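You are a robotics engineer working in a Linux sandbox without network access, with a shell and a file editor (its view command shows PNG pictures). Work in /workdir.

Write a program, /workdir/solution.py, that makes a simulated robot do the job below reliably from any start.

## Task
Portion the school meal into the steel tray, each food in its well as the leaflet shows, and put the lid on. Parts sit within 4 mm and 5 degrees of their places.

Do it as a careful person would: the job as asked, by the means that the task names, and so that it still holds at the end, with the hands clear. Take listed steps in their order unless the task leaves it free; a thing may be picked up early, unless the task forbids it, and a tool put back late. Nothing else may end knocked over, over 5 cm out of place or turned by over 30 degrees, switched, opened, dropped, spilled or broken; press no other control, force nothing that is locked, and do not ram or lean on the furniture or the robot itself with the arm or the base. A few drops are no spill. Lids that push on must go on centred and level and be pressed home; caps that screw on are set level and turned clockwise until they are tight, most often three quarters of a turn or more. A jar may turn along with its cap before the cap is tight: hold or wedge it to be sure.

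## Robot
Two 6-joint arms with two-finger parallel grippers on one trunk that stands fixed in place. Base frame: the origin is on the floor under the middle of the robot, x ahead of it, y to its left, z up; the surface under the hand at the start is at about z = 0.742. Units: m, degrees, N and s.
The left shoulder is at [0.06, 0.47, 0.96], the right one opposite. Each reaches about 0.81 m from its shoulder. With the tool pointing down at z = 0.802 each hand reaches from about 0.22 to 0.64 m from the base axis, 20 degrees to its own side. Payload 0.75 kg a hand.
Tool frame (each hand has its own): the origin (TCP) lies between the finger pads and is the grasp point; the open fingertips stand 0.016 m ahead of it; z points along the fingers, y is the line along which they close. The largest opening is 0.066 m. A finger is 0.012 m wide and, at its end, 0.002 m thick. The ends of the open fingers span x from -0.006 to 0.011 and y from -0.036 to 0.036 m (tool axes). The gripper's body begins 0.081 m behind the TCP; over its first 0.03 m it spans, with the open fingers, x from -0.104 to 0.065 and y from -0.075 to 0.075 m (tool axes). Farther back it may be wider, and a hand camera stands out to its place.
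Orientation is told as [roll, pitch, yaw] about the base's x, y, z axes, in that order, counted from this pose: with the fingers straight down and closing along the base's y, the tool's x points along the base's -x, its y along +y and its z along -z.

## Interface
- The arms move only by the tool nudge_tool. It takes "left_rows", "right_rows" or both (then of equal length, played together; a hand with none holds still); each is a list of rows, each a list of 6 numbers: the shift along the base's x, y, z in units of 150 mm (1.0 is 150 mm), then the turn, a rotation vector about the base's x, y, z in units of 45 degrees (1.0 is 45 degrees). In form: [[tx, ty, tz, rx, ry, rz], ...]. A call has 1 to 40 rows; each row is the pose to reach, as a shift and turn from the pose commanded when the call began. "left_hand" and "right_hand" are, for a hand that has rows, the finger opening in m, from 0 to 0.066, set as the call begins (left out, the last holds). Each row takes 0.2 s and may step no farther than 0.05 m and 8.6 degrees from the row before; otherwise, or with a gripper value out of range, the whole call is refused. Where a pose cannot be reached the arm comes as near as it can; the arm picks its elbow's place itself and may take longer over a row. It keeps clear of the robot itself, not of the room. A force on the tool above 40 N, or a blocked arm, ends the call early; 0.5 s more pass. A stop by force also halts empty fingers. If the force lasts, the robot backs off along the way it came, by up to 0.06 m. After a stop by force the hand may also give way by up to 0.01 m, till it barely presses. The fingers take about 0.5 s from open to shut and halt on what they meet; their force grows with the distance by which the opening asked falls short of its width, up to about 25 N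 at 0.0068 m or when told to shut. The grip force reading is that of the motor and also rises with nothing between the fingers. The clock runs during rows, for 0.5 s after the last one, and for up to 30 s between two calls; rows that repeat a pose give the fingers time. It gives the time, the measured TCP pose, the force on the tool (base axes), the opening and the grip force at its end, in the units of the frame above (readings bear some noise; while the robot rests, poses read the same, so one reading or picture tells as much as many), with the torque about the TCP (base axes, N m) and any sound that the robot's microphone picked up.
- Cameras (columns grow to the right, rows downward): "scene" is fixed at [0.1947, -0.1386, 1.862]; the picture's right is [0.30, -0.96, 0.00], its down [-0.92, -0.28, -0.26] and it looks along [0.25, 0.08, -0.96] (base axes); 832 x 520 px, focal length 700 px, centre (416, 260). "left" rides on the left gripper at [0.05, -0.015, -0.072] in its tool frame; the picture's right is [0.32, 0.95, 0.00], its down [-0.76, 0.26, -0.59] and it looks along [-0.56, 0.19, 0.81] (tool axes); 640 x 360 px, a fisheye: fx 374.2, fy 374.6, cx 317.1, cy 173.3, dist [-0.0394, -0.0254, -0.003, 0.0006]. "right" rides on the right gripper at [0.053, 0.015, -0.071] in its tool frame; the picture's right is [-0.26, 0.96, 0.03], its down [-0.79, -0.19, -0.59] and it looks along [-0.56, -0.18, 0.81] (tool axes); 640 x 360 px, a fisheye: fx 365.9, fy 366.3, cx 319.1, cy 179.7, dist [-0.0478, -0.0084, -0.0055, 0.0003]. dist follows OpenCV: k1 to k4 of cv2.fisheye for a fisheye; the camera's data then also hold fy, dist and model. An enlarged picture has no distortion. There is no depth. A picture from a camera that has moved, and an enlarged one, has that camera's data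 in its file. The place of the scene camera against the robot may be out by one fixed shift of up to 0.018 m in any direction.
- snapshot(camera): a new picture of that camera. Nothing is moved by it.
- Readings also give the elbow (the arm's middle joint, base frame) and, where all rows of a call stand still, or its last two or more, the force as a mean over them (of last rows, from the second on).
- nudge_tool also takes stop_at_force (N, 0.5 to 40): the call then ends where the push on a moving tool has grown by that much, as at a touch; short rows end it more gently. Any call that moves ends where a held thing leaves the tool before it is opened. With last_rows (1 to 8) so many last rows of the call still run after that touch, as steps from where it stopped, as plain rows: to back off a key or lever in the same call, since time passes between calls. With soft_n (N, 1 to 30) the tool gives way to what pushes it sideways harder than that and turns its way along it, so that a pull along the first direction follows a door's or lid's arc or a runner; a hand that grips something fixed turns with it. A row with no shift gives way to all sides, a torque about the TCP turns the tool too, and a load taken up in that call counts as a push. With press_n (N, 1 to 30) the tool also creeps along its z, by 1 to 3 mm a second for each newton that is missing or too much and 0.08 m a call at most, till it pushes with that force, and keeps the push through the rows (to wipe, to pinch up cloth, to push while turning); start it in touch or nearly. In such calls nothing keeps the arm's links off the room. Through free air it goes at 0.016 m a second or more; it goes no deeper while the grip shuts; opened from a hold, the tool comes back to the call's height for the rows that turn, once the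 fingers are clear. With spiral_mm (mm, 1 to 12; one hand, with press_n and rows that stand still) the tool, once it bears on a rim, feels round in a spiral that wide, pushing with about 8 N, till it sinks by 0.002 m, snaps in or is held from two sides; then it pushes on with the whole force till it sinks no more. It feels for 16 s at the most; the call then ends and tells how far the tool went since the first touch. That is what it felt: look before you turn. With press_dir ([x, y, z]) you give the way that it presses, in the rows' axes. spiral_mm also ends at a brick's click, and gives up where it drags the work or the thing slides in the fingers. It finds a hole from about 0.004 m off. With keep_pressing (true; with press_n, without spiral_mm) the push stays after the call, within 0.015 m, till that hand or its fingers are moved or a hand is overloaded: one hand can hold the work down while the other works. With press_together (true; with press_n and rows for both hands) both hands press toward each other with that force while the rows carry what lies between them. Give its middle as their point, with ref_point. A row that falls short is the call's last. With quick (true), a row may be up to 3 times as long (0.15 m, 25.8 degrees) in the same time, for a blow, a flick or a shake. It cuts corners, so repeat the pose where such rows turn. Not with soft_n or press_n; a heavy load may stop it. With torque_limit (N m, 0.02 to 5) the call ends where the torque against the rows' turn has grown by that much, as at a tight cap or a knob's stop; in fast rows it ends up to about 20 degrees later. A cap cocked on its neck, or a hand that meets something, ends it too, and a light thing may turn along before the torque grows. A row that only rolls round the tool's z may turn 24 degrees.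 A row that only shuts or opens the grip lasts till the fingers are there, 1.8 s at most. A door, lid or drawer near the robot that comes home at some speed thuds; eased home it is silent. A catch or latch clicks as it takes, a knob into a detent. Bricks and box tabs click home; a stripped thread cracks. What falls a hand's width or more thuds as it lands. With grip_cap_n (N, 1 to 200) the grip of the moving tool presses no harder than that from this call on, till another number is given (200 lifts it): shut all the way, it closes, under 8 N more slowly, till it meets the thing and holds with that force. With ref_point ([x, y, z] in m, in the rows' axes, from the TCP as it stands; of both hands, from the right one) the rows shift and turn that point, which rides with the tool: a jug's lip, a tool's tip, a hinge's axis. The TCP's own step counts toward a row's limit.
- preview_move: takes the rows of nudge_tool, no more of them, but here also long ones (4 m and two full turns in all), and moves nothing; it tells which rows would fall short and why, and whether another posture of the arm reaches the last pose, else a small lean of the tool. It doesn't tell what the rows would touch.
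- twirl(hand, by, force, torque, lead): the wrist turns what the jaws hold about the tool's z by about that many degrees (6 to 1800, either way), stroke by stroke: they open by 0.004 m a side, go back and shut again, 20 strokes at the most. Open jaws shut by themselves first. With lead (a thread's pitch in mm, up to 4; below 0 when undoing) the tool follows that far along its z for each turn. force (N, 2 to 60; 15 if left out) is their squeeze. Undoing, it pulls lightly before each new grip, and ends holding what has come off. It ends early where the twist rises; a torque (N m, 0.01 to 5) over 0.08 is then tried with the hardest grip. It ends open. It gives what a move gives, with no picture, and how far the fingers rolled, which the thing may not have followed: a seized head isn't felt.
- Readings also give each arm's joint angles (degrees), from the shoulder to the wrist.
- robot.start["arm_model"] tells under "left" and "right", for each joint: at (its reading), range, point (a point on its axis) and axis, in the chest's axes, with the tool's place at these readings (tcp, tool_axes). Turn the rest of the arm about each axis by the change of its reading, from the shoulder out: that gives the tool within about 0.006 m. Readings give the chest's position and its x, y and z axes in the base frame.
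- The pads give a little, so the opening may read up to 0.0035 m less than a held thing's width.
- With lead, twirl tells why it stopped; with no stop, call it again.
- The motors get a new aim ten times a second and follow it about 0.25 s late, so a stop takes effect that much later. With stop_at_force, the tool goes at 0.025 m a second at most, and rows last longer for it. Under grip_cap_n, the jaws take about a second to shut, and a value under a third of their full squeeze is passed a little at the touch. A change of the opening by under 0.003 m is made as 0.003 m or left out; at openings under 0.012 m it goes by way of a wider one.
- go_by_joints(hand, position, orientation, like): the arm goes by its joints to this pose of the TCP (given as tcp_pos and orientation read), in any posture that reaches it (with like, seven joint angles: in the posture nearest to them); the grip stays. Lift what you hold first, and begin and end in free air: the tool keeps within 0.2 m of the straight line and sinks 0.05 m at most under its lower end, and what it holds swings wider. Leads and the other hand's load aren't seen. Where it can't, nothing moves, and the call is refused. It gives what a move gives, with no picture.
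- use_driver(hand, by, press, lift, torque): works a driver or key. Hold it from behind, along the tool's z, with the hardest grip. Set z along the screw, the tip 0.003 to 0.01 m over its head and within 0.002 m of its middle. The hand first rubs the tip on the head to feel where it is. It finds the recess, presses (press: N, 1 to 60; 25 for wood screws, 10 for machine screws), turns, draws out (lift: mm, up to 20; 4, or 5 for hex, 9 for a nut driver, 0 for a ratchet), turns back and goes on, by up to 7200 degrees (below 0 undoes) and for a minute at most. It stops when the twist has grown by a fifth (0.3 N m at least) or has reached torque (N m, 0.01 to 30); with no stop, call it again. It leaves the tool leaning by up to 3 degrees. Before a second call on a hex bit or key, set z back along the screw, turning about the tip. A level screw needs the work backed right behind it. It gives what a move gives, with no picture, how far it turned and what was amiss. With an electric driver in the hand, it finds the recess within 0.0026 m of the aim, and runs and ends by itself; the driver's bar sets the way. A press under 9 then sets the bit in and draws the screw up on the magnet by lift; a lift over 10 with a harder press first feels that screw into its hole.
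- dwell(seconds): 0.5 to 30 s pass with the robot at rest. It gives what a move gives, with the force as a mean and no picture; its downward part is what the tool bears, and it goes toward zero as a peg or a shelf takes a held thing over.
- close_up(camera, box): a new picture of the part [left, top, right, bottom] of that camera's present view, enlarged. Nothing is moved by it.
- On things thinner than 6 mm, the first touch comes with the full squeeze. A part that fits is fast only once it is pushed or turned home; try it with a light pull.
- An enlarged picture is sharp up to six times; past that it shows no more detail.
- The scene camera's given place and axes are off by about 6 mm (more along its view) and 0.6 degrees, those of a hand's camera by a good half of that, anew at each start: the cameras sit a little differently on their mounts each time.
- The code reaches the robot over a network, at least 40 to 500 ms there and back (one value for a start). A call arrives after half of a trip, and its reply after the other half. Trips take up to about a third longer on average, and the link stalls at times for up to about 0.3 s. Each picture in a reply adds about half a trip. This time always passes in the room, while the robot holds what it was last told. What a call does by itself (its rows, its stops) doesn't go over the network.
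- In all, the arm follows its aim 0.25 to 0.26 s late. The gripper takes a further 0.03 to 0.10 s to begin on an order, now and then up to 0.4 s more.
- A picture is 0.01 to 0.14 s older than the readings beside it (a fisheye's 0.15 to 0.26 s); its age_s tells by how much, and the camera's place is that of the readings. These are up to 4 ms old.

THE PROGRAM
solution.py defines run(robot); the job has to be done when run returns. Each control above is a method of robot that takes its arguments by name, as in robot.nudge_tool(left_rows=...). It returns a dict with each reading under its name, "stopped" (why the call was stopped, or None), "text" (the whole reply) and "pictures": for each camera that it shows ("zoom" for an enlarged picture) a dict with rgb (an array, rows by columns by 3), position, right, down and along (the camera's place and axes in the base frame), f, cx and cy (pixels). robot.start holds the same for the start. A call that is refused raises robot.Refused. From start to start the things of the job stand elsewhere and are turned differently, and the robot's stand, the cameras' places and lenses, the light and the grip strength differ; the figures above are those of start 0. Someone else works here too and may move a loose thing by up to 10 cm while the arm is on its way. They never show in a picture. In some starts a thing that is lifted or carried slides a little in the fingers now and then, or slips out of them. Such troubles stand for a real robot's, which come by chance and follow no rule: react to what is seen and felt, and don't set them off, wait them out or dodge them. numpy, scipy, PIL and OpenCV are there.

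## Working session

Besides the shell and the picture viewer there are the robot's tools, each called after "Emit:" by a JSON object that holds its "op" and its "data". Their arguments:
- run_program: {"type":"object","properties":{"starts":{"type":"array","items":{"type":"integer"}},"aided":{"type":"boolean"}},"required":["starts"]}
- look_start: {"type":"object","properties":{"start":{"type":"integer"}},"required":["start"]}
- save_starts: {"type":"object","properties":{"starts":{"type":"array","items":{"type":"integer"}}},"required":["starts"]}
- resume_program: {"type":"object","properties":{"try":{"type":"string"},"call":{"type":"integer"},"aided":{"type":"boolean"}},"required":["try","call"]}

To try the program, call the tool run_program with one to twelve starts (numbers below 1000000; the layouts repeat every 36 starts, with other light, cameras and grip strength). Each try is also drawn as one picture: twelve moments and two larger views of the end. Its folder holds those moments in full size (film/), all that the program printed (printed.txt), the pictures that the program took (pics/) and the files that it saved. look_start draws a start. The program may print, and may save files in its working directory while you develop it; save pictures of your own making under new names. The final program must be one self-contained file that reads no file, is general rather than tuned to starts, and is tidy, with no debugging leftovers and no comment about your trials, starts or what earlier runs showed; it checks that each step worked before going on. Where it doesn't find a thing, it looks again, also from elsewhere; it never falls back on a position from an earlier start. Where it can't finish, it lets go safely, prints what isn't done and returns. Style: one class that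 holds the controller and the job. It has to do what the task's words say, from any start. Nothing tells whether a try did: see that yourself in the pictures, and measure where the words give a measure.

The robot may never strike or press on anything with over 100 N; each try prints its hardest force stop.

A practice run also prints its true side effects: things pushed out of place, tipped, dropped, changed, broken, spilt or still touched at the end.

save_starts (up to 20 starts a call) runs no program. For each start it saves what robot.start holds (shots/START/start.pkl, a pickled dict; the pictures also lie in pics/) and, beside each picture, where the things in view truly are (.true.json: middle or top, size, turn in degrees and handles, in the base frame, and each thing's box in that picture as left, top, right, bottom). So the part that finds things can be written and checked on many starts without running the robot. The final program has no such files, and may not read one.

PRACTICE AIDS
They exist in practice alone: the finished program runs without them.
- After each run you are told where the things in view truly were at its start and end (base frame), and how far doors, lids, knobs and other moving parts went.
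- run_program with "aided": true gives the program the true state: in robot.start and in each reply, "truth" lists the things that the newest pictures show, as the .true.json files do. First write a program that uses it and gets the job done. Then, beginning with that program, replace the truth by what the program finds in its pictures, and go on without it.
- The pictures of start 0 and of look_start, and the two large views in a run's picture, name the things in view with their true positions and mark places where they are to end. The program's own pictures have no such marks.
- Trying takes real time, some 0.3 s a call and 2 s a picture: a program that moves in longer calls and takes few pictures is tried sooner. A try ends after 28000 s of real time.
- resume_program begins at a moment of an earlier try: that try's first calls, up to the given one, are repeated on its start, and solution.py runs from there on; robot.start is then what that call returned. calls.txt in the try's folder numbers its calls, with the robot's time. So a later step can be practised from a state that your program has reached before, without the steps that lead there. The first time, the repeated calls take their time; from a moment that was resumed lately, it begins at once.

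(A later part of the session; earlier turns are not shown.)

```bash
cd /workdir; cat src/a_head.py src/b_things.py
```

```text
"""Portions the school meal into the steel tray and puts the lid on.

Lengths are in metres and angles in degrees. Poses are 4 x 4 matrices in the base frame; a hand's
pose is that of the point midway between its fingertips.
"""
from collections import Counter
from itertools import combinations, product
from types import SimpleNamespace

import cv2
import numpy as np
from scipy import ndimage
from scipy.spatial.transform import Rotation

inv, norm = np.linalg.inv, np.linalg.norm


# ---------------------------------------------------------------------------------- geometry

def shift(x=0.0, y=0.0, z=0.0):
    """Translation; arrays give a stack of them."""
    step = np.stack(np.broadcast_arrays(x, y, z), -1)
    pose = np.tile(np.eye(4), step.shape[:-1] + (1, 1))
    pose[..., :3, 3] = step
    return pose


def turn(axis, degrees):
    """Rotation about 'x', 'y' or 'z'; an array gives a stack of them."""
    angle = np.radians(degrees)
    i, j = {'x': (1, 2), 'y': (2, 0), 'z': (0, 1)}[axis]
    pose = np.tile(np.eye(4), np.shape(angle) + (1, 1))
    pose[..., i, i] = pose[..., j, j] = np.cos(angle)
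    pose[..., j, i], pose[..., i, j] = np.sin(angle), -np.sin(angle)
    return pose


def frame(position, rotation):
    pose = shift(*position)
    pose[:3, :3] = rotation.as_matrix()
    return pose


def level(x, y, z, yaw):
    return shift(x, y, z) @ turn('z', yaw)


def yaw_of(pose):
    return np.degrees(np.arctan2(pose[..., 1, 0], pose[..., 0, 0]))


def wrap(angle, period=360.0):
    return (angle + period / 2) % period - period / 2


def carry(pose, points):
    """Points moved by a pose, or by each of a stack of poses."""
    return points @ np.swapaxes(pose[..., :3, :3], -1, -2) + pose[..., None, :3, 3]


def difference(start, end):
    """Shift and rotation vector, in base axes, that lead from one pose to another."""
    spin = Rotation.from_matrix(end[:3, :3] @ start[:3, :3].T)
    return np.r_[end[:3, 3] - start[:3, 3], spin.as_rotvec(degrees=True)]


def displaced(pose, change):
    """The inverse of difference."""
    spin = Rotation.from_rotvec(change[3:], degrees=True) * Rotation.from_matrix(pose[:3, :3])
    return frame(pose[:3, 3] + change[:3], spin)


def between(start, end, count):
    """So many poses on the straight way from start to end, without the start."""
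    change = difference(start, end)
    return [displaced(start, change * (i + 1) / count) for i in range(count)]


def grid(*axes):
    """All combinations of the values given, as one flat array for each axis."""
    return [a.ravel() for a in np.meshgrid(*axes, indexing='ij')]


# ------------------------------------------------------------------------------------- robot

HANDS = ('left', 'right')
OTHER = {'left': 'right', 'right': 'left'}
SHOULDER = {'left': np.array([0.06, 0.47, 0.96]), 'right': np.array([0.06, -0.47, 0.96])}
SENSE = {'left': np.array([-1, 1, 1, -1, 1, -1]), 'right': np.ones(6)}
UPPER_ARM, ELBOW_BEND = np.hypot(0.3, 0.06), np.degrees(np.arctan2(0.06, 0.3))
FOREARM, WRIST = 0.3, 0.1997
JOINT_RANGE = np.array([[-165, -95, 15, -165, -99, -166], [165, 67.5, 170, 165, 119, 166]])
JOINT_RESERVE = np.array([9, 2.4, 7, 9, 5.5, 8.5])
TIP = shift(0.0035, 0, 0.016)
TOOL_DOWN = turn('y', 180)
WIDE = 0.066
PARKED = np.array([-50, -8, 93, 0, 90, -50])
ALOFT = np.array([0, -8, 93, 0, 25, 0])
CALIBRATION_POSTURES = np.array([
    [41, -1, 86, 0, 83, -4], [52, 20, 70, -30, 80, -20], [23, 17, 53, 37, 94, 46],
    [49, 32, 46, 12, 94, 12], [40, -39, 111, -42, 59, -102], [-24, -8, 93, 31, 64, -154],
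    [-13, 19, 101, 61, 81, -59], [8, 14, 145, 129, 77, -65], [5, -5, 90, 0, 80, 20],
    [25, -10, 88, 25, 70, 125]])
# Expected size of the errors that calibration finds. For each arm: six joint offsets, and the shift
# and turn of its base and of its camera; last, the shift and turn of the scene camera.
ERROR_SIZE = np.repeat([1.2, 3.0, 0.002, 0.6, 0.003, 0.25] * 2 + [0.012, 0.5], 3)


def forward(hand, joints):
    """TCP pose for the six joint angles."""
    a, b, c, d, e, f = np.moveaxis(joints * SENSE[hand], -1, 0)
    return (shift(*SHOULDER[hand]) @ turn('z', a) @ turn('y', b + ELBOW_BEND) @ shift(z=UPPER_ARM)
            @ turn('y', c - ELBOW_BEND) @ shift(z=FOREARM)
            @ turn('z', d) @ turn('y', e) @ turn('z', f) @ shift(z=WRIST))


def inverse(hand, tcp, flipped=False, longest=UPPER_ARM + FOREARM - 1e-6):
    """Joint angles for a TCP pose; for one out of reach, those that come nearest."""
    x, y, z = np.moveaxis(tcp[..., :3, 3] - WRIST * tcp[..., :3, 2] - SHOULDER[hand], -1, 0)
    span = np.clip(np.sqrt(x * x + y * y + z * z), 0.02, longest)
    a = np.degrees(np.arctan2(y, x))
    rise = np.arccos((UPPER_ARM ** 2 + span ** 2 - FOREARM ** 2) / (2 * UPPER_ARM * span))
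    b = np.degrees(np.arctan2(np.hypot(x, y), z) - rise)
    c = np.degrees(np.arccos((span ** 2 - UPPER_ARM ** 2 - FOREARM ** 2)
                             / (2 * UPPER_ARM * FOREARM)))
    m = turn('y', -b - c) @ turn('z', -a) @ tcp
    s = -1 if flipped else 1
    d, e, f = np.degrees([np.arctan2(s * m[..., 1, 2], s * m[..., 0, 2]),
                          s * np.arccos(np.clip(m[..., 2, 2], -1, 1)),
                          np.arctan2(s * m[..., 2, 1], -s * m[..., 2, 0])])
    return np.stack([a, b - ELBOW_BEND, c + ELBOW_BEND, d, e, f], -1) * SENSE[hand]


def in_range(joints, spare=0.0):
    return np.all((joints > JOINT_RANGE[0] + spare) & (joints < JOINT_RANGE[1] - spare), -1)


def joint_lag(joints):
    """How far each joint's command must lead it against weight, and against friction."""
    forearm = FOREARM * np.sin(np.radians(joints[1] + joints[2]))
    reach = forearm + UPPER_ARM * np.sin(np.radians(joints[1] + ELBOW_BEND))
    return (np.array([0, -2.42 * reach, -2.0 * forearm, 0, 0.05, 0]),
            np.array([0.28, 0.05 + 1.45 * abs(reach), 0.42, 0.1, 0.1, 0.26]))


def finger_points(opening, side, depths):
    """Corners of one finger's cross sections at these distances from its tip."""
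    depth, edge, outer = grid(depths, (-1, 1), (0, 1))
    return np.c_[edge * (0.0052 + 0.24 * depth) - 0.04 * depth,
                 side * (opening / 2 + 0.04 * depth + outer * (0.002 + 0.29 * depth)), -depth]


def project(view, points):
    local = carry(inv(view.pose), points)
    return view.centre + view.focal * local[..., :2] / np.maximum(local[..., 2:], 1e-3)


def rays(view, pixels):
    """Unit rays through pixels, in the camera's axes."""
    ray = np.c_[(pixels - view.centre) / view.focal, np.ones(len(pixels))]
    return ray / norm(ray, axis=1, keepdims=True)


def sample(image, pixels):
    return cv2.remap(image, np.clip(pixels, -9, 9999).astype(np.float32), None, cv2.INTER_LINEAR)


def blank_out(view, points):
    """Clears the part of a view's mask that the convex body with these points covers."""
    pixels = np.clip(project(view, points), -9999, 9999).round().astype(np.int32)
    cv2.fillConvexPoly(view.mask, cv2.convexHull(pixels), 0)


# ------------------------------------------------------------------------------------ things
# Shapes are written in millimetres at nominal size, round the middle of the thing's foot. The
# tray's x points to its three dots and its y to the small wells.

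def ring(half_x, half_y, radius, z, x=0.0, y=0.0):
    """A level rectangle with rounded corners."""
    quarter, angle = np.radians(grid((0, 90, 180, 270), np.linspace(0, 90, 7)))
    corner = np.sign(np.c_[np.cos(quarter + 0.7), np.sin(quarter + 0.7)])
    flat = (corner * [half_x - radius, half_y - radius] + [x, y]
            + radius * np.c_[np.cos(quarter + angle), np.sin(quarter + angle)])
    return np.c_[flat, np.full(len(flat), z)] / 1000


def disc(radius, z, x=0.0, y=0.0):
    return ring(radius, radius, radius, z, x, y)


def slab(half_outline, *layers):
    """An outline that is symmetric about x, at each of several (height, size) layers."""
    return np.array([(size * x, side * size * y, z) for x, y in half_outline
                     for side in (-1, 1) for z, size in layers]) / 1000


def loaf(z, *sections):
    """A body along x, given by the x, y, half width and half height of its cross sections."""
    angle = np.radians(np.arange(0, 360, 22.5))
    across = np.c_[0 * angle, np.cos(angle), np.sin(angle)]
    across /= norm(across, 3, axis=1, keepdims=True)
    return np.vstack([across * [0, wide, high] + [x, y, z] for x, y, wide, high in sections]) / 1000


# Half sizes, corner radius and middle of each well at the rim.
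WELLS = [(42.4, 41.0, 18, -89.3, 51.8), (42.4, 41.0, 18, 0, 51.8), (42.4, 41.0, 18, 89.3, 51.8),
         (48.6, 48.6, 48.6, -82.9, -44.2), (79.4, 49.0, 19, 52.0, -43.9)]
RIM, WELL_FLOOR, WELL_TAPER, DIVIDER = 0.045, 0.004, 0.0088, 0.0079
PAN_FLOOR, PAN_RIM, PAN_WALL = 0.0043, 0.023, 0.02
LID_FOOT, LID_HEIGHT = 0.0475, 0.015
RIND = [(-30.3, 0), (-26.3, 23.3)]
WORK_AREA = (0.55, -0.15, 0.742), (0.42, 0.75)  # middle and half size

# A thing is a list of convex outlines, each with the way in which its inside differs from the
# outside; CONTRAST gives that as weights of red, green and blue.
CONTRAST = {'steel': (1, -1, 0), 'blue': (0, -1, 1), 'warm': (1, 0, -1),
            'dark': (-0.1, -0.1, -0.1), 'bright': (0.25, 0.25, 0.25), 'orange': (1, -0.5, -0.5)}
SHAPES = {
    'tray': [(np.r_[ring(141.8, 103.1, 16, 46), ring(141.8, 103.1, 16, 44)], 'steel')]
    + [(ring(a, b, r, 45, x, y), 'dark') for a, b, r, x, y in WELLS]
    + [(disc(3.8, 46.5, 137.6, y), 'orange') for y in (-11.6, 0, 11.6)],
    'lid': [(np.r_[ring(147, 108.6, 21, 0), ring(147, 108.6, 21, 6),
                   ring(141.7, 103.2, 14, 15)], 'steel'), (disc(19.5, 15.5), 'orange')],
    'pan': [(np.r_[ring(160, 145, 29, 20.5), ring(145.7, 130.7, 15, 0)], 'blue')],
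    'rice': [(np.r_[disc(21.6, 0), disc(22.9, 29.5), disc(17.6, 37.5)], 'warm'),
             (disc(17.6, 37.5), 'bright')],
    'corn': [(np.r_[disc(22.6, 0), disc(23.8, 33.8)], 'warm'), (disc(23.5, 33.8), 'warm'),
             (disc(10, 35.5), 'warm')],
    'tempeh': [(np.r_[ring(26, 14.5, 8, 0), ring(31, 19.6, 10.4, 6.4), ring(31, 19.6, 10.4, 9.6),
                      ring(29.2, 17.5, 7.8, 12.9), ring(25, 13.5, 8, 16)], 'warm')],
    'melon': [(slab([*rind, (29.1, 17)], (low, 1), (22.7, 1)), 'warm') for rind, low in (
        (RIND, 0), (RIND, 22.6), ([(-25.2, 0), (-22.3, 22)], 22.6))],
    'drumstick': [(loaf(15.2, (-33.6, -1.2, 4, 3), (-31.5, -0.7, 12, 6), (-27, -0.4, 17.8, 13.3),
                        (-20, 0.2, 22.6, 14.3), (-12, -0.6, 22.3, 15.2), (-3, 0.1, 20.3, 15),
                        (9, 2.3, 15, 14), (21, 1.8, 7.1, 4.5)), 'warm'),
                  (loaf(14.3, (18, 1, 6.8, 6), (28, 1, 6.8, 6), (31.5, 1, 5.2, 5), (35, 1, 1.5, 1.5)),
                   'warm')]}
# The least turn after which a thing is as before (15 stands for any), and the foods' colours.
PERIOD = {'tray': 360, 'lid': 180, 'pan': 180,
          'rice': 15, 'corn': 15, 'tempeh': 180, 'melon': 360, 'drumstick': 360}
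COLOUR = {'rice': (200, 196, 188), 'corn': (200, 175, 85), 'tempeh': (170, 130, 75),
          'melon': (190, 85, 85), 'drumstick': (120, 85, 58)}
RECOGNISED = 0.58  # the least share of a food's outline that must lie on edges


def thing_at(kind, pose, scale=1.0):
    """A thing; its token makes it equal to itself alone."""
    return SimpleNamespace(token=object(), kind=kind, pose=pose, scale=scale, match=0.0, seen=0.0)


def body(thing):
    """All points of a thing's shape, in the base frame."""
    return carry(thing.pose, np.vstack([points for points, _ in SHAPES[thing.kind]]) * thing.scale)


def half_size(thing):
    return np.vstack([points for points, _ in SHAPES[thing.kind]]).max(0) * thing.scale


def middle_of(thing):
    return (thing.pose @ shift(z=half_size(thing)[2] / 2))[:3, 3]


def distance(thing, other):
    return norm(middle_of(thing) - middle_of(other))


def lies_in(thing, vessel):
    return np.all(np.abs(carry(inv(vessel.pose), middle_of(thing))[0, :2]) < half_size(vessel)[:2])


def fallen(food):
    return food.pose[2, 2] < 0.9


def misfit(thing, pose):
    """How far a thing is from a pose, in multiples of what the task allows.

    Its height, which is seen less well, counts half."""
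    change = difference(thing.pose, pose)
    spin = wrap(yaw_of(pose) - yaw_of(thing.pose), PERIOD[thing.kind]) * (PERIOD[thing.kind] > 15)
    tilt = np.degrees(norm(thing.pose[:3, 2] - pose[:3, 2]))
    return max(norm(change[:3] * [1, 1, 0.5]) / 0.004, np.hypot(spin, tilt) / 5)


# ------------------------------------------------------------------------------------ seeing

def without(view, things):
    """A view with these things masked."""
    masked = SimpleNamespace(**{**vars(view), 'mask': view.mask.copy()})
    for thing in things:
        blank_out(masked, body(thing))
    return masked


def likeness(rgb, look):
    """From 0 to 1, how much each pixel has the given look."""
    red, green, blue = np.moveaxis(np.log(rgb + 8), -1, 0)
    score = {'dark': lambda: (4.5 - green) / 10, 'bright': lambda: (green - 4.6) / 10,
             'table': lambda: np.minimum(green - red - 0.13, green - blue + 0.1),
             'steel': lambda: red - green + 0.14,
             'blue': lambda: np.minimum(blue - green - 0.14, blue - red - 0.35),
             'warm': lambda: 0.5 * (red - blue + 0.25),
             'orange': lambda: red - np.maximum(green, blue) - 0.13}[look]()
    return np.clip(0.5 + 5 * score, 0, 1)


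def plan_view(views, middle, half, cell):
    """The views' colours on a level plane round a point, and how far each is to be trusted."""
    x, y = np.meshgrid(*[np.arange(-round(h / cell), round(h / cell) + 1) * cell for h in half],
                       indexing='ij')
    points = np.dstack([x, y, 0 * x]) + middle
    layers = []
    for view in views:
        pixels, sight = project(view, points), view.pose[:3, 3] - points
        trust = sample(view.mask, pixels) * (sight[..., 2] / norm(sight, axis=2)) ** 3
        layers.append((sample(view.rgb, pixels), trust.astype(np.float32)))
    return SimpleNamespace(points=points, cell=cell, layers=layers)


def evidence(plan, look):
    total = sum(trust * likeness(rgb, look) for rgb, trust in plan.layers)
    return (total + 0.01) / (sum(trust for _, trust in plan.layers) + 0.02)


def search(plan, thing, yaws):
    """For each yaw and each cell of a plan view, how well a thing's outlines would fit there."""
    side = int(norm(body(thing)[:, :2], axis=1).max() / plan.cell) + 6
    stamps = {}
    for points, look in SHAPES[thing.kind]:
        inside = np.zeros((2 * side + 1,) * 2, np.uint8)
        corners = carry(thing.pose, points * thing.scale)[:, 1::-1] / plan.cell + side
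        cv2.fillConvexPoly(inside, cv2.convexHull((16 * corners).astype(np.int32)), 1, shift=4)
        stamps[look] = np.maximum(stamps.get(look, 0), inside.astype(np.float32))
    scores = np.zeros((len(yaws),) + plan.points.shape[:2], np.float32)
    for look, inside in stamps.items():
        stamp = inside - cv2.GaussianBlur(inside, None, 2)
        stamp *= {'dark': 4, 'orange': 0.3}.get(look, 1) / np.maximum(stamp, 0).sum()
        seen = evidence(plan, look)
        for score, yaw in zip(scores, yaws):
            spin = cv2.getRotationMatrix2D((side, side), float(yaw), 1)
            score += cv2.filter2D(seen, -1, cv2.warpAffine(stamp, spin, stamp.shape))
    return scores


def outline(view, thing, spacing):
    """Points on a thing's outlines in one view, their outward directions and their contrasts."""
    hulls, found = [], []
    for points, look in SHAPES[thing.kind]:
        pixels = project(view, carry(thing.pose, points * thing.scale)).astype(np.float32)
        loop = cv2.convexHull(pixels, returnPoints=False).ravel()
        loop = np.r_[loop, loop[0]]
        sides = np.diff(points[loop], axis=0)
        ends = np.cumsum(norm(sides, axis=1) + 1e-9)
        along = np.linspace(0, ends[-1], max(int(ends[-1] / spacing), 12), endpoint=False) + 1e-4
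        i = np.searchsorted(ends, along)
        back = (ends[i] - along) / (norm(sides[i], axis=1) + 1e-9)
        outward = np.diff(pixels[loop], axis=0)[i, ::-1] * [1, -1]
        found.append(np.c_[points[loop[i + 1]] - sides[i] * back[:, None],
                           outward / (norm(outward, axis=1, keepdims=True) + 1e-9),
                           np.tile(CONTRAST[look], (len(i), 1))])
        hulls.append(pixels[loop])
    if thing.kind == 'drumstick':
        for i, hull in enumerate(hulls[::-1]):
            pixels = project(view, carry(thing.pose, found[i][:, :3] * thing.scale))
            found[i] = found[i][[cv2.pointPolygonTest(hull, tuple(p), False) < 0 for p in pixels]]
    return np.hsplit(np.vstack(found), [3, 5])


def adjusted(thing, change):
    """A thing shifted, turned about its middle, and scaled."""
    middle = shift(z=half_size(thing)[2] / 2)
    return thing_at(thing.kind, displaced(thing.pose @ middle, change[:6]) @ inv(middle),
                    thing.scale + change[6])


def edge_profiles(view, thing, spread, offsets):
    """Edge strength across the outline, and how far each unit of spread would move the outline."""
    points, outward, weights = outline(view, thing, 0.003 if half_size(thing)[0] < 0.1 else 0.007)
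    placed = [carry(t.pose, points * t.scale)
              for t in [thing] + [adjusted(thing, 0.01 * change) for change in np.diag(spread)]]
    pixels = project(view, np.array(placed))
    pixel_size = (norm(rays(view, pixels[0] + outward) - rays(view, pixels[0]), axis=1)
                  * norm(placed[0] - view.pose[:3, 3], axis=1))
    slopes = 100 * np.sum((pixels[1:] - pixels[0]) * outward, 2).T * pixel_size[:, None]
    taps = pixels[0][:, None] + outward[:, None] * (offsets / pixel_size[:, None])[..., None]
    along = (outward[:, ::-1] * [0.0005, -0.0005] / pixel_size[:, None])[:, None]
    colours = np.mean([sample(view.rgb, taps + step * along) for step in range(-2, 3)], 0)
    blur = max(1.3, 0.6 * np.median(pixel_size) / (offsets[1] - offsets[0]))

    def fall(profile):
        return -2.5 * blur * ndimage.gaussian_filter1d(profile, blur, 1, order=1, mode='nearest')
    if thing.kind in COLOUR:  # steel mirrors the food's own colour, so any change counts
        change = fall(np.log(colours + 12))
        edges = norm(1.5 * change - 0.92 * change.mean(2, keepdims=True), axis=2)
        edges -= ndimage.gaussian_filter1d(edges, 4 * blur, mode='nearest')
    else:
        light = np.minimum(colours.mean((1, 2)), colours[:, -len(offsets) // 3:].mean((1, 2))) + 15
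        edges = fall(np.sum(colours * weights[:, None], 2) / light[:, None])
    clear = ndimage.minimum_filter1d(sample(view.mask, taps), int(4 * blur) + 1)
    visible = clear[:, len(offsets) // 2] > 0
    return (edges * clear)[visible], slopes[visible], pixel_size[visible], [visible.mean()]


def fit(thing, views, spread, reach, hidden_by=()):
    """Moves a thing's model onto its outlines in the views.

    spread tells how unsure x, y, z, the three turns and the scale are, and reach how far off the
    outlines may be. The result's match is the share of the outline in view that lies on an edge,
    and its seen how many whole outlines' worth were in view."""
    spread, state, views = np.array(spread), np.zeros(7), [without(v, hidden_by) for v in views]
    for stage, span in enumerate(np.maximum(reach * np.array([1, 0.6, 0.35, 0.2, 0.1]), 0.0025)):
        offsets = np.linspace(-1.3, 1.3, 53) * span
        now = adjusted(thing, state * spread)
        profiles = [edge_profiles(view, now, spread, offsets) for view in views]
        if sum(len(profile[0]) for profile in profiles) < 8:
            return thing_at(thing.kind, thing.pose, thing.scale)
        edges, slopes, pixel_size, seen = map(np.concatenate, zip(*profiles))
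        strength, rows = np.tanh(np.maximum(edges, 0) / 0.2), np.arange(len(edges))
        if stage == 0:
            steps = np.zeros((15 * 15 * 9, 7))
            steps[:, [0, 1, 5]] = np.transpose(grid(*[np.linspace(-1, 1, n) for n in (15, 15, 9)]))
            steps *= np.minimum(span / (np.abs(slopes).max(0) + 1e-9), 2.5)
            taps = np.clip(steps @ slopes.T / (offsets[1] - offsets[0]) + 26.5, 0, 52).astype(int)
            state += steps[np.argmax(strength[rows, taps].mean(1) - 0.003 * np.sum(steps ** 2, 1))]
            continue
        peaks = strength * (edges == ndimage.maximum_filter1d(edges, 7))
        best = np.argmax(peaks * np.exp(-2 * (offsets / span) ** 2), 1)
        found, noise = offsets[best], np.hypot(span / 6, 0.6 * pixel_size)
        step = np.zeros(7)
        for slack in (3, 2, 1.5, 1, 1):
            miss = (found - slopes @ step) / noise / slack
            weighted = slopes.T * peaks[rows, best] / noise ** 2 / (1 + miss ** 2 / 2) ** 2 / 4
            step = np.linalg.solve(weighted @ slopes + np.eye(7), weighted @ found - state)
        state += step
    result = adjusted(thing, state * spread)
    close = np.abs(found - slopes @ step) < np.hypot(0.0012, pixel_size)
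    result.match, result.seen = np.mean(close & (peaks[rows, best] > 0.25)), seen.sum()
    result.miss = found - slopes @ step #DEV
    return result


def steep_views(views, thing, most=8):
    """The views that show most of a thing from above."""
    def worth(view):
        sight = view.pose[:3, 3] - thing.pose[:3, 3]
        return sample(view.mask, project(view, body(thing)[None])).mean() * sight[2] / norm(sight)
    return [view for view in sorted(views, key=worth, reverse=True)[:most] if worth(view) > 0.1]


def sightings(kind, scale, views, middle, half, count):
    """The likeliest places of a thing on a level area, each with a few of its likeliest yaws."""
    thing, large = thing_at(kind, np.eye(4), scale), kind not in COLOUR
    top = half_size(thing)[2] * (1 if large else 0.7)
    plan = plan_view(views, np.add(middle, [0, 0, top]), half, 0.004 if large else 0.002)
    yaws = np.arange(0, PERIOD[kind], 4 if large else 15)
    scores = search(plan, thing, yaws)
    for _ in range(count):
        _, i, j = np.unravel_index(scores.argmax(), scores.shape)
        near = np.s_[:, max(i - 10, 0):i + 11, max(j - 10, 0):j + 11]
        for _ in range(int(yaws[-1] // 90) + 1):
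            k, i, j = np.unravel_index(scores[near].argmax(), scores[near].shape)
            scores[near][np.abs(wrap(yaws - yaws[k])) < 50] = -1
            yield thing_at(kind, level(*plan.points[near[1:]][i, j, :2], middle[2], yaws[k]), scale)


def locate(kind, scales, views, middle, half, unsure=(0.0, 0.0), hidden_by=(), enough=0.52):
    """Finds the tray, lid or pan; None if it fails. unsure is the spread of height and scale."""
    found = []
    for scale in scales:
        for thing in sightings(kind, scale, views, middle, half, 2):
            chosen = steep_views(views, thing)
            for reach in (0.022, 0.008):
                thing = fit(thing, chosen, (0.01, 0.01, unsure[0], 0, 0, 3, unsure[1]), reach,
                            hidden_by)
            found.append((thing.match * min(thing.seen / 1.2, 1), thing))
    worth, best = max(found, key=lambda option: option[0])
    return best if worth > enough else None


def tint_angle(rgb, kind):
    """The angle between the tint of these colours and that of a kind of food."""
    seen, wanted = (np.log((c + 1.0) / (c[..., 1:2] + 1)) + [0, 0.25, 0] for c in (rgb, np.array(COLOUR[kind])))
    return np.degrees(np.arccos(seen @ wanted / (norm(seen, axis=-1) * norm(wanted) + 1e-6)))


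def off_colour(food, views):
    """How far the tint that is seen at a food's place is from the one that it should have."""
    points = middle_of(food) + np.dstack(grid(*[np.linspace(-0.009, 0.009, 4)] * 3))
    seen = [sample(v.rgb, project(v, points))[sample(v.mask, project(v, points)) > 0] for v in views]
    return tint_angle(np.median(np.vstack(seen + [[0, 9, 0]]), 0), food.kind)


def patches(kind, views, middle, half, heights=(0,)):
    """Points round a middle at which the views show a patch of a food's colour, clearest first."""
    points, scores = [], []
    for height in heights:
        plan = plan_view(views, np.add(middle, [0, 0, height]), half, 0.003)
        alike = sum(trust * np.exp(-(tint_angle(rgb, kind) / 22) ** 2) * np.minimum(rgb[..., 0] / COLOUR[kind][0], 1)
                    for rgb, trust in plan.layers) / (sum(trust for _, trust in plan.layers) + 0.01)
        scores.append(ndimage.gaussian_filter(alike, 3.5) - 0.6 * ndimage.gaussian_filter(alike, 10))
        points.append(plan.points)
    scores = np.array(scores)
    peaks = (scores == ndimage.maximum_filter(scores, 13)) & (scores > 0.05)
    return np.array(points)[peaks][np.argsort(-scores[peaks])]


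def tumbled(kind, scale, views, point, table):
    """The best fit of a food that lies in any attitude near a point; upright ones are favoured."""
    options = []
    for foot, yaw in product((WELL_FLOOR, PAN_RIM, RIM), range(0, PERIOD[kind], 24)):
        options.append((thing_at(kind, level(*point[:2], table + foot, yaw), scale), 0))
    for tilt, toward, yaw in product((45, 90), range(0, 360, 45), range(0, PERIOD[kind], 45)):
        food = thing_at(kind, turn('z', toward) @ turn('y', tilt) @ turn('z', yaw), scale)
        food.pose = shift(*point - middle_of(food)) @ food.pose
        options.append((food, 12))
    for reach, keep in ((0.016, 30), (0.012, 12), (0.007, 5), (0.004, 1)):
        options = [(fit(food, views, (0.006, 0.006, 0.006, tilt, tilt, 12, 0), reach), tilt)
                   for food, tilt in options]
        options = sorted(options, key=lambda option: option[1] / 200 - option[0].match)[:keep]
    return options[0][0]


def find_foods(kinds, scale, views, middle, half):
    """As many as can be found of these foods, standing on a level area."""
    options, taken, kinds = [], [], list(kinds)
    for kind in dict.fromkeys(kinds):
        for food in sightings(kind, scale, views, middle, half, 14):
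            tint = off_colour(food, views)
            if tint < 45:
                for reach in (0.01, 0.004):
                    food = fit(food, views, (0.005, 0.005, 0.001, 0, 0, 8, 0), reach)
                options.append((food.match * min(food.seen / 0.7, 1) - tint / 150, food))
    for worth, food in sorted(options, key=lambda option: -option[0]):
        if worth > RECOGNISED and food.kind in kinds and all(distance(food, t) > 0.025 for t in taken):
            kinds.remove(food.kind)
            taken.append(food)
    return taken
```

```bash
cd /workdir; cat src/c_plan.py src/d_class.py | cut -c1-200 | head -330
```

```text
# ---------------------------------------------------------------------------------- planning

# The leaflet's steps in their order: each food with the place of its foot in the tray.
MENU = [('rice', 52, -42.6, 0), ('rice', 5.1, -42.6, 0), ('rice', 98.8, -42.6, 0),
        ('corn', -85.3, 49.4, 0), ('drumstick', 88.5, 48.4, 0),
        ('melon', -80.3, -41.8, 0), ('tempeh', 0.9, 49.4, 0), ('tempeh', 0.9, 49.4, 16)]
# The holds on each food: where the pads bear (x and z), the hand's yaw, the width, and a cost.
HOLDS = {'rice': [(0, 20, 0, 45.5, 0)], 'corn': [(0, 21, 0, 47, 0)],
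         'tempeh': [(0, 9.5, 0, 38.5, 0), (0, 12, 0, 38.5, 14)],
         'drumstick': [(x, z, yaw, 45, cost) for x, z, cost in ((-14, 16.5, 0), (-9, 18, 14))
                       for yaw in (0, 180)],
         'melon': [(-1.5, 14.5, yaw, 42.5, 0) for yaw in (0, 180)]
         + [(-1.5, 14.5, yaw, 58.5, 12) for yaw in (90, 270)]}
GENTLE, EMPTY = 5, 0.02  # the grip on food in newtons; the opening under which none is held
MAP_CORNER, MAP_CELLS = np.array([-0.2, -1.2]), (1300, 2100)  # the map has cells of 1 mm
MARGINS = (-5, -2, 0, 1, 2, 4, 7)
CROWDING = np.array([np.inf, 140, 45, 25, 15, 8, 3, 0])  # cost by the number of margins that are kept
AWKWARD = 60  # the cost of a move above which it pays to shift other things first
# The shifts and turns by which a vessel may slide; the small ones lie closer together.
SLIDES, TRAY_TURNS = 0.07 * np.sinh(np.linspace(-1.9, 1.9, 31)), 33 * np.sinh(np.linspace(-2, 2, 27))
PAN_TURNS = np.arange(-24, 25, 8)
TRUNK = np.transpose(grid((-0.2, 0.188), (-0.6, 0.6), [0.87]))
# The lid is taken from the side, one finger over and one under it.
SIDEWAYS = turn('y', 90) @ turn('z', 90)
BITE, DROOP, SKIRT, OVERSHOOT = 0.046, 4.0, 0.006, 0.005
# Styles of taking and leaving the lid: the hand's pitch when open and when shut, and for leaving
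# also the fingertip's height over the rim in millimetres.
TAKING = np.array([[18, 8], [30, 14], [42, 20]])
LEAVING = np.array([[20, 13, 11], [28, 15, 12], [30, 19, 21]])


def cheapest(ways):
    return min(ways, key=lambda way: way.cost, default=SimpleNamespace(cost=np.inf))


def hand_points(opening):
    """Points on the fingers, and a little outside the gripper's rail, housing, camera and wrist."""
    depths = np.r_[0:0.051:0.005, 0.06, 0.075]
    blocks = [((-0.033, 0.033), np.linspace(-0.08, 0.08, 5), (-0.093, -0.135)),
              ((-0.13, -0.1, -0.065), (-0.04, 0.04), (-0.1, -0.17)),
              ((0.05, 0.08), (-0.04, 0.04), (-0.07, -0.12)),
              ((-0.04, 0.04), (-0.04, 0.04), (-0.2, -0.25))]
    return np.vstack([finger_points(opening, side, depths) for side in (-1, 1)]
                     + [np.transpose(grid(*block)) for block in blocks])


def food_grips(food):
    """Hand poses on a food, in rows that are alike by its symmetry, with each row's width and cost."""
    leans = np.arange(-108, 109, 6) if fallen(food) else np.arange(-48, 49, 6)
    hold, lean, cant = grid(range(len(HOLDS[food.kind])), leans, (-6, 0, 6))
    x, z, yaw, width, cost = np.array(HOLDS[food.kind])[hold].T
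    size = food.scale / 1000
    grips = (level(x * size, 0, z * size, yaw) @ TOOL_DOWN @ turn('x', cant) @ turn('y', lean)
             @ shift(z=0.0055))
    return (turn('z', np.arange(0, 360, PERIOD[food.kind])) @ grips[:, None], size * width[:, None],
            cost + np.minimum((lean / 10) ** 2 + (lean / 24) ** 4, 45) + 3 * np.abs(cant))


def vessel_grips(vessel):
    """Hand poses that pinch the tray's rim or dividers, or the pan's wall, and their costs."""
    if vessel.kind == 'tray':
        spots = np.array([(x, DIVIDER, 0) for x in (0, 0.02, 0.075, 0.1)]
                         + [(x, 0.045, 90) for x in (-0.137, -0.0447, 0.0447, 0.137)]
                         + [(x, -0.044, 90) for x in (-0.137, 0.137)]
                         + [(0, 0.098, 0), (0, -0.098, 0)])
        height, cant = RIM - 0.016, 0
    else:
        along = np.linspace(-0.1, 0.1, 7)
        spots = np.array([spot for a in along for s in (-1, 1)
                          for spot in ((a * 1.15, s * 0.134, 90 + 90 * s), (s * 0.149, a, 90 * s))])
        height, cant = 0.01, 20
    spot, flip, lean = grid(range(len(spots)), (0, 180), np.arange(-40, 41, 10))
    x, y, yaw = spots[spot].T
    return (level(x * vessel.scale, y * vessel.scale, height * vessel.scale, yaw) @ turn('x', cant)
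            @ TOOL_DOWN @ turn('y', lean) @ turn('z', flip)), (lean / 10) ** 2


def lid_grips(lid):
    """Ways to take the lid, each with a frame on its edge whose x points inward."""
    side, along, heading, roll = grid((0, 90, 180, 270), np.linspace(-0.1, 0.1, 11),
                                      np.arange(-45, 46, 15), (0, 180))
    depth, length = half_size(lid)[np.array([side // 90 % 2, 1 - side // 90 % 2])]
    lever = along * np.cos(np.radians(heading)) + depth * np.sin(np.radians(heading))
    return [SimpleNamespace(edge=turn('z', side[i]) @ shift(-depth[i], along[i]), across=2 * depth[i],
                            heading=heading[i], roll=roll[i],
                            cost=(heading[i] / 8) ** 2 + (lever[i] / 0.012) ** 2)
            for i in np.flatnonzero((np.abs(lever) < 0.07) & (np.abs(along) < length - 0.045))]


def at_edge(grip, x, z, pitch, opening=WIDE):
    """The hand's pose in the frame of the lid's edge, with its lower fingertip at x and z."""
    return (turn('z', grip.heading) @ shift(x, 0, z) @ turn('y', pitch) @ shift(z=opening / 2)
            @ SIDEWAYS @ turn('z', grip.roll))


def taking_lid(grip, style):
    """Hand poses in the lid's frame: before its edge, under it, and bearing it."""
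    slope, _ = np.radians(style)
    return grip.edge @ at_edge(
        grip, np.array([-0.03, BITE * np.cos(slope), BITE]),
        np.array([-0.01, -0.004 - BITE * np.sin(slope), 0.0028 * style[1] - 0.014]), style[[0, 0, 1]])


def holding_lid(grip):
    """The pose of the shut hand in the lid's frame."""
    return grip.edge @ at_edge(grip, BITE, 0.004, -DROOP, 0.009)


def hinged(grip, style):
    """The lid's pose relative to its seat, when it leans on the rim opposite the grip."""
    hinge = grip.edge @ shift(grip.across - 0.005, 0, SKIRT)
    return shift(z=-0.004) @ hinge @ turn('y', style[1] + DROOP) @ inv(hinge)


def leaving_lid(grip, style):
    """Hand poses in the frame of the lid's seat: holding it hinged up, lowered, at its edge, and clear.

    The hand style down only at the end, since the lid would slide inward on a steep finger."""
    finger = at_edge(grip, 0.02, SKIRT + style[2] / 1000, np.maximum(style[0], [0, 0, 36]))
    return np.array([hinged(grip, style) @ holding_lid(grip),
                     *grip.edge @ shift(np.array([0, -0.024, -0.055])) @ finger])


def underside(thing, part=1.0):
    """Points all over a thing's foot."""
    x, y = grid(*[np.linspace(-part, part, int(h / 0.012) + 2) * h for h in half_size(thing)[:2]])
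    return carry(thing.pose, np.c_[x, y, 0 * x])


def rim_of(vessel):
    """Points round a vessel, in its own frame."""
    foot = carry(inv(vessel.pose), underside(vessel))
    sides = np.sum(np.abs(foot[:, :2]) > 0.99 * half_size(vessel)[:2], 1, keepdims=True)
    return (foot * np.where(sides == 2, 0.96, 1))[sides[:, 0] > 0]


def stretch(hand, wrists, spare=0.0):
    """The cost of having the wrist at these points; infinite where it can't also rise from there."""
    span = spare + np.maximum(*[norm(wrists + [0, 0, up] - SHOULDER[hand], axis=-1) for up in (0, 0.06)])
    roomy = norm((wrists - SHOULDER[hand])[..., :2], axis=-1) > 0.15 + spare
    return np.where(roomy & (span < 0.6), 600 * np.maximum(span - 0.589, 0), np.inf)


def wrist_of(poses):
    return (poses @ inv(TIP) @ shift(z=-WRIST))[..., :3, 3]


def cells(points):
    index = np.clip((points[..., :2] - MAP_CORNER) * 1000 + 0.5, 0, np.subtract(MAP_CELLS, 1))
    return tuple(np.moveaxis(index.astype(np.int32), -1, 0))


def paint(chart, points, value):
    cv2.fillConvexPoly(chart, cv2.convexHull(np.c_[cells(points)[::-1]]), value)


def grown(chart, cell_count):
    """A map with its high parts widened, or narrowed for a count below zero."""
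    brush = cv2.getStructuringElement(cv2.MORPH_ELLIPSE, (2 * abs(cell_count) + 1,) * 2)
    return (cv2.dilate if cell_count > 0 else cv2.erode)(chart, brush)


def relief(table, things):
    """A map of heights in millimetres, with these things standing on a table of that height."""
    chart = np.full(MAP_CELLS, table, np.int16)
    for thing in things:
        layers = [body(thing)]
        for depth in np.linspace(0, 1, 10) if thing.kind in ('tray', 'pan') else ():
            if thing.kind == 'tray':
                inset, z = 1000 * WELL_TAPER * depth, 1000 * (RIM + (WELL_FLOOR - RIM) * depth)
                hollows = [ring(a - inset, b - inset, r - inset, z, x, y) for a, b, r, x, y in WELLS]
            else:
                inset, z = 6 + 14 * depth, 1000 * (PAN_RIM + (PAN_FLOOR - PAN_RIM) * depth)
                hollows = [ring(160 - inset, 145 - inset, 29 - inset, z)]
            layers += [carry(thing.pose, hollow * thing.scale) for hollow in hollows]
        for points in layers:
            paint(chart, points, int(1000 * points[:, 2].max()))
    return chart


def crowding(charts, poses, openings):
    """The cost of each hand pose by how close it comes to things, given a map for each margin."""
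    shut, spread = hand_points(0), hand_points(1) - hand_points(0)
    costs = np.zeros(len(poses))
    for part in np.array_split(np.arange(len(poses)), len(poses) // 2000 + 1):
        points = carry(poses[part], shut + spread * openings[part, None, None])
        where, heights = cells(points), 1000 * points[..., 2]
        costs[part] = CROWDING[sum(np.all(heights > chart[where], -1) for chart in charts)]
    return costs


def map_table(views, height, things):
    """Maps of the table top and of the ground's height, on which all unknown things count as tall."""
    half = np.array(MAP_CELLS) / 2000
    plan = plan_view([without(view, things) for view in views], (*MAP_CORNER + half, height), half,
                     0.005)
    known = np.zeros(MAP_CELLS, np.uint8)
    for thing in things:
        paint(known, body(thing), 1)
    green = cv2.resize(evidence(plan, 'table'), MAP_CELLS[::-1])
    parts = ndimage.label(grown(grown((green > 0.6).astype(np.uint8) | grown(known, 25), -15), 15))[0]
    top = np.zeros(MAP_CELLS, np.uint8)
    bare = (parts == parts[cells(things[0].pose[:3, 3])]) & (green > 0.6)
    cv2.fillConvexPoly(top, cv2.convexHull(cv2.findNonZero(bare.astype(np.uint8))), 1)
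    behind = np.maximum.accumulate(top) & (np.arange(MAP_CELLS[1]) > cells(SHOULDER['right'])[1])
    clutter = grown(grown((top | behind) & (green < 0.35) & (grown(known, 15) == 0), -25), 33)
    ground = int(1000 * height) + 300 * clutter.astype(np.int16)
    paint(ground, TRUNK, int(1000 * TRUNK[0, 2]))
    return top, ground

class MealPacker:
    """Controller and job. A step that can't be done raises RuntimeError."""

    def __init__(self, robot):
        self.robot = robot
        self.reading = robot.start
        self.errors = np.zeros(len(ERROR_SIZE))
        self.aim = {hand: self.read_tcp(hand) for hand in HANDS}
        self.bias = {hand: np.zeros(6) for hand in HANDS}
        self.mount = {hand: inv(self.aim[hand]) @ self.stated_pose(robot.start['pictures'][hand])
                      for hand in HANDS}
        self.gain = {camera: np.ones(3) for camera in HANDS + ('scene',)}
        self.tray = self.pan = self.pan_home = self.lid = None
        self.table_top = self.ground = self.charts = self.skyline = None
        self.foods = []
        self.held = dict.fromkeys(HANDS)  # the thing in each hand, with its pose in the hand's frame
        self.errand, self.mishaps = (None, None), []  # hand and posture: last aimed at, and troubled

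    # -------------------------------------------------------------------------------- moving

    def read_tcp(self, hand):
        spin = Rotation.from_euler('xyz', self.reading[hand + '_orientation'], degrees=True)
        return frame(self.reading[hand + '_tcp_pos'], spin) @ TOOL_DOWN

    def flipped(self, hand):
        return self.reading[hand + '_joint angles'][5] < 0

    def joints(self, hand):
        return inverse(hand, self.read_tcp(hand), self.flipped(hand))

    def gap(self, hand):
        return self.reading[hand + '_finger_gap']

    def arm_errors(self, hand):
        """An arm's joint offsets, the move that sets its base right, and its camera's displacement."""
        offsets, base, camera = self.errors[:-6].reshape(2, 3, 6)[HANDS.index(hand)]
        return offsets, displaced(shift(*SHOULDER[hand]), base) @ shift(*-SHOULDER[hand]), camera

    def pose(self, hand, joints=None):
        """Where the hand truly is, now or at these joint readings."""
        offsets, base, _ = self.arm_errors(hand)
        joints = self.joints(hand) if joints is None else joints
        return base @ forward(hand, joints + offsets) @ TIP

    def joints_for(self, hand, pose, flipped=False):
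        offsets, base, _ = self.arm_errors(hand)
        return inverse(hand, inv(base) @ pose @ inv(TIP), flipped, 0.6035) - offsets

    def jump(self, hand, joints):
        """Goes to a posture by the joints, after which the commanded pose is known exactly."""
        tcp = forward(hand, joints)
        angles = Rotation.from_matrix((tcp @ TOOL_DOWN)[:3, :3]).as_euler('xyz', degrees=True)
        self.reading = self.robot.go_by_joints(
            hand=hand, position=tcp[:3, 3].tolist(), orientation=angles.tolist(),
            like=np.insert(joints, 2, 0).tolist())
        self.aim[hand] = tcp

    def send(self, hand, aims, opening=None, hold=0, **options):
        """Commands these TCP poses in turn and holds the last for so many rows."""
        path, last = [], self.aim[hand]
        for aim in aims:
            step = difference(last, aim)
            path += between(last, aim, int(max(norm(step[:3]) / 0.048, norm(step[3:]) / 8.2)) + 1)
            last = aim
        path += [last] * hold
        if opening is not None:
            options[hand + '_hand'] = float(np.clip(opening, 0, WIDE))
        for first in range(0, len(path), 40):
            part = path[first:first + 40]
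            rows = [difference(self.aim[hand], p) / np.repeat([0.15, 45], 3) for p in part]
            options[hand + '_rows'] = np.array(rows).tolist()
            self.reading = self.robot.nudge_tool(**options)
            self.aim[hand] = part[-1]
            if self.reading['stopped'] or 'out of reach' in self.reading['text']:
                self.aim[hand] = self.read_tcp(hand)
                raise RuntimeError(self.reading['stopped'] or f'the {hand} arm fell short')

    def swing(self, hand, joints, **options):
        """Moves through free air, all joints turning evenly."""
        start = inverse(hand, self.aim[hand], self.flipped(hand))
        end = joints + joint_lag(joints)[0] + self.bias[hand]
        poses = forward(hand, np.linspace(start, end, 21))
        steps = np.array([difference(a, b) for a, b in zip(poses, poses[1:])])
        longest = max(norm(steps[:, :3], axis=1).max() / 0.046, norm(steps[:, 3:], axis=1).max() / 8)
        self.send(hand, forward(hand, np.linspace(start, end, int(20 * longest) + 2)[1:]), **options)

    def track(self, hand, goals, step):
        """Joint angles along straight lines through the goals; None if the arm can't follow them."""
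        poses = [self.pose(hand)]
        for goal in goals:
            change = difference(poses[-1], goal)
            count = int(max(norm(change[:3]), norm(change[3:]) / 300) / step) + 1
            poses += between(poses[-1], goal, count)
        path = self.joints_for(hand, np.array(poses), self.flipped(hand))
        steady = np.abs(np.diff(path, axis=0)).max() < 40
        return path if steady and in_range(path, -JOINT_RESERVE).all() else None

    def glide(self, hand, *goals, step=0.012, hold=1, **options):
        """Moves in straight lines through the goals, leading each joint by its lag on the way."""
        path = self.track(hand, goals, step)
        if path is None:
            raise RuntimeError(f'the {hand} arm has no way to its goal')
        side, aims = np.zeros(6), []
        for before, joints in zip(path, path[1:]):
            side = np.clip(side + (joints - before) / 0.1, -1, 1)
            sag, friction = joint_lag(joints)
            aims.append(joints + sag + side * friction)
        aims += [aims[-1], path[-1] + sag]
        self.send(hand, forward(hand, aims + self.bias[hand]), hold=hold, **options)

    def settle(self, hand, goal, within=0.001, tries=5, **options):
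        """Glides to a pose in free air and corrects till the readings agree with it.

        Height counts for less than place, and small corrections are left to the wrist."""
        aim, weights, bias = goal, np.array([1, 1, 0.5]), self.bias[hand]
        for _ in range(tries):
            self.glide(hand, aim, **options)
            pose = self.pose(hand)
```

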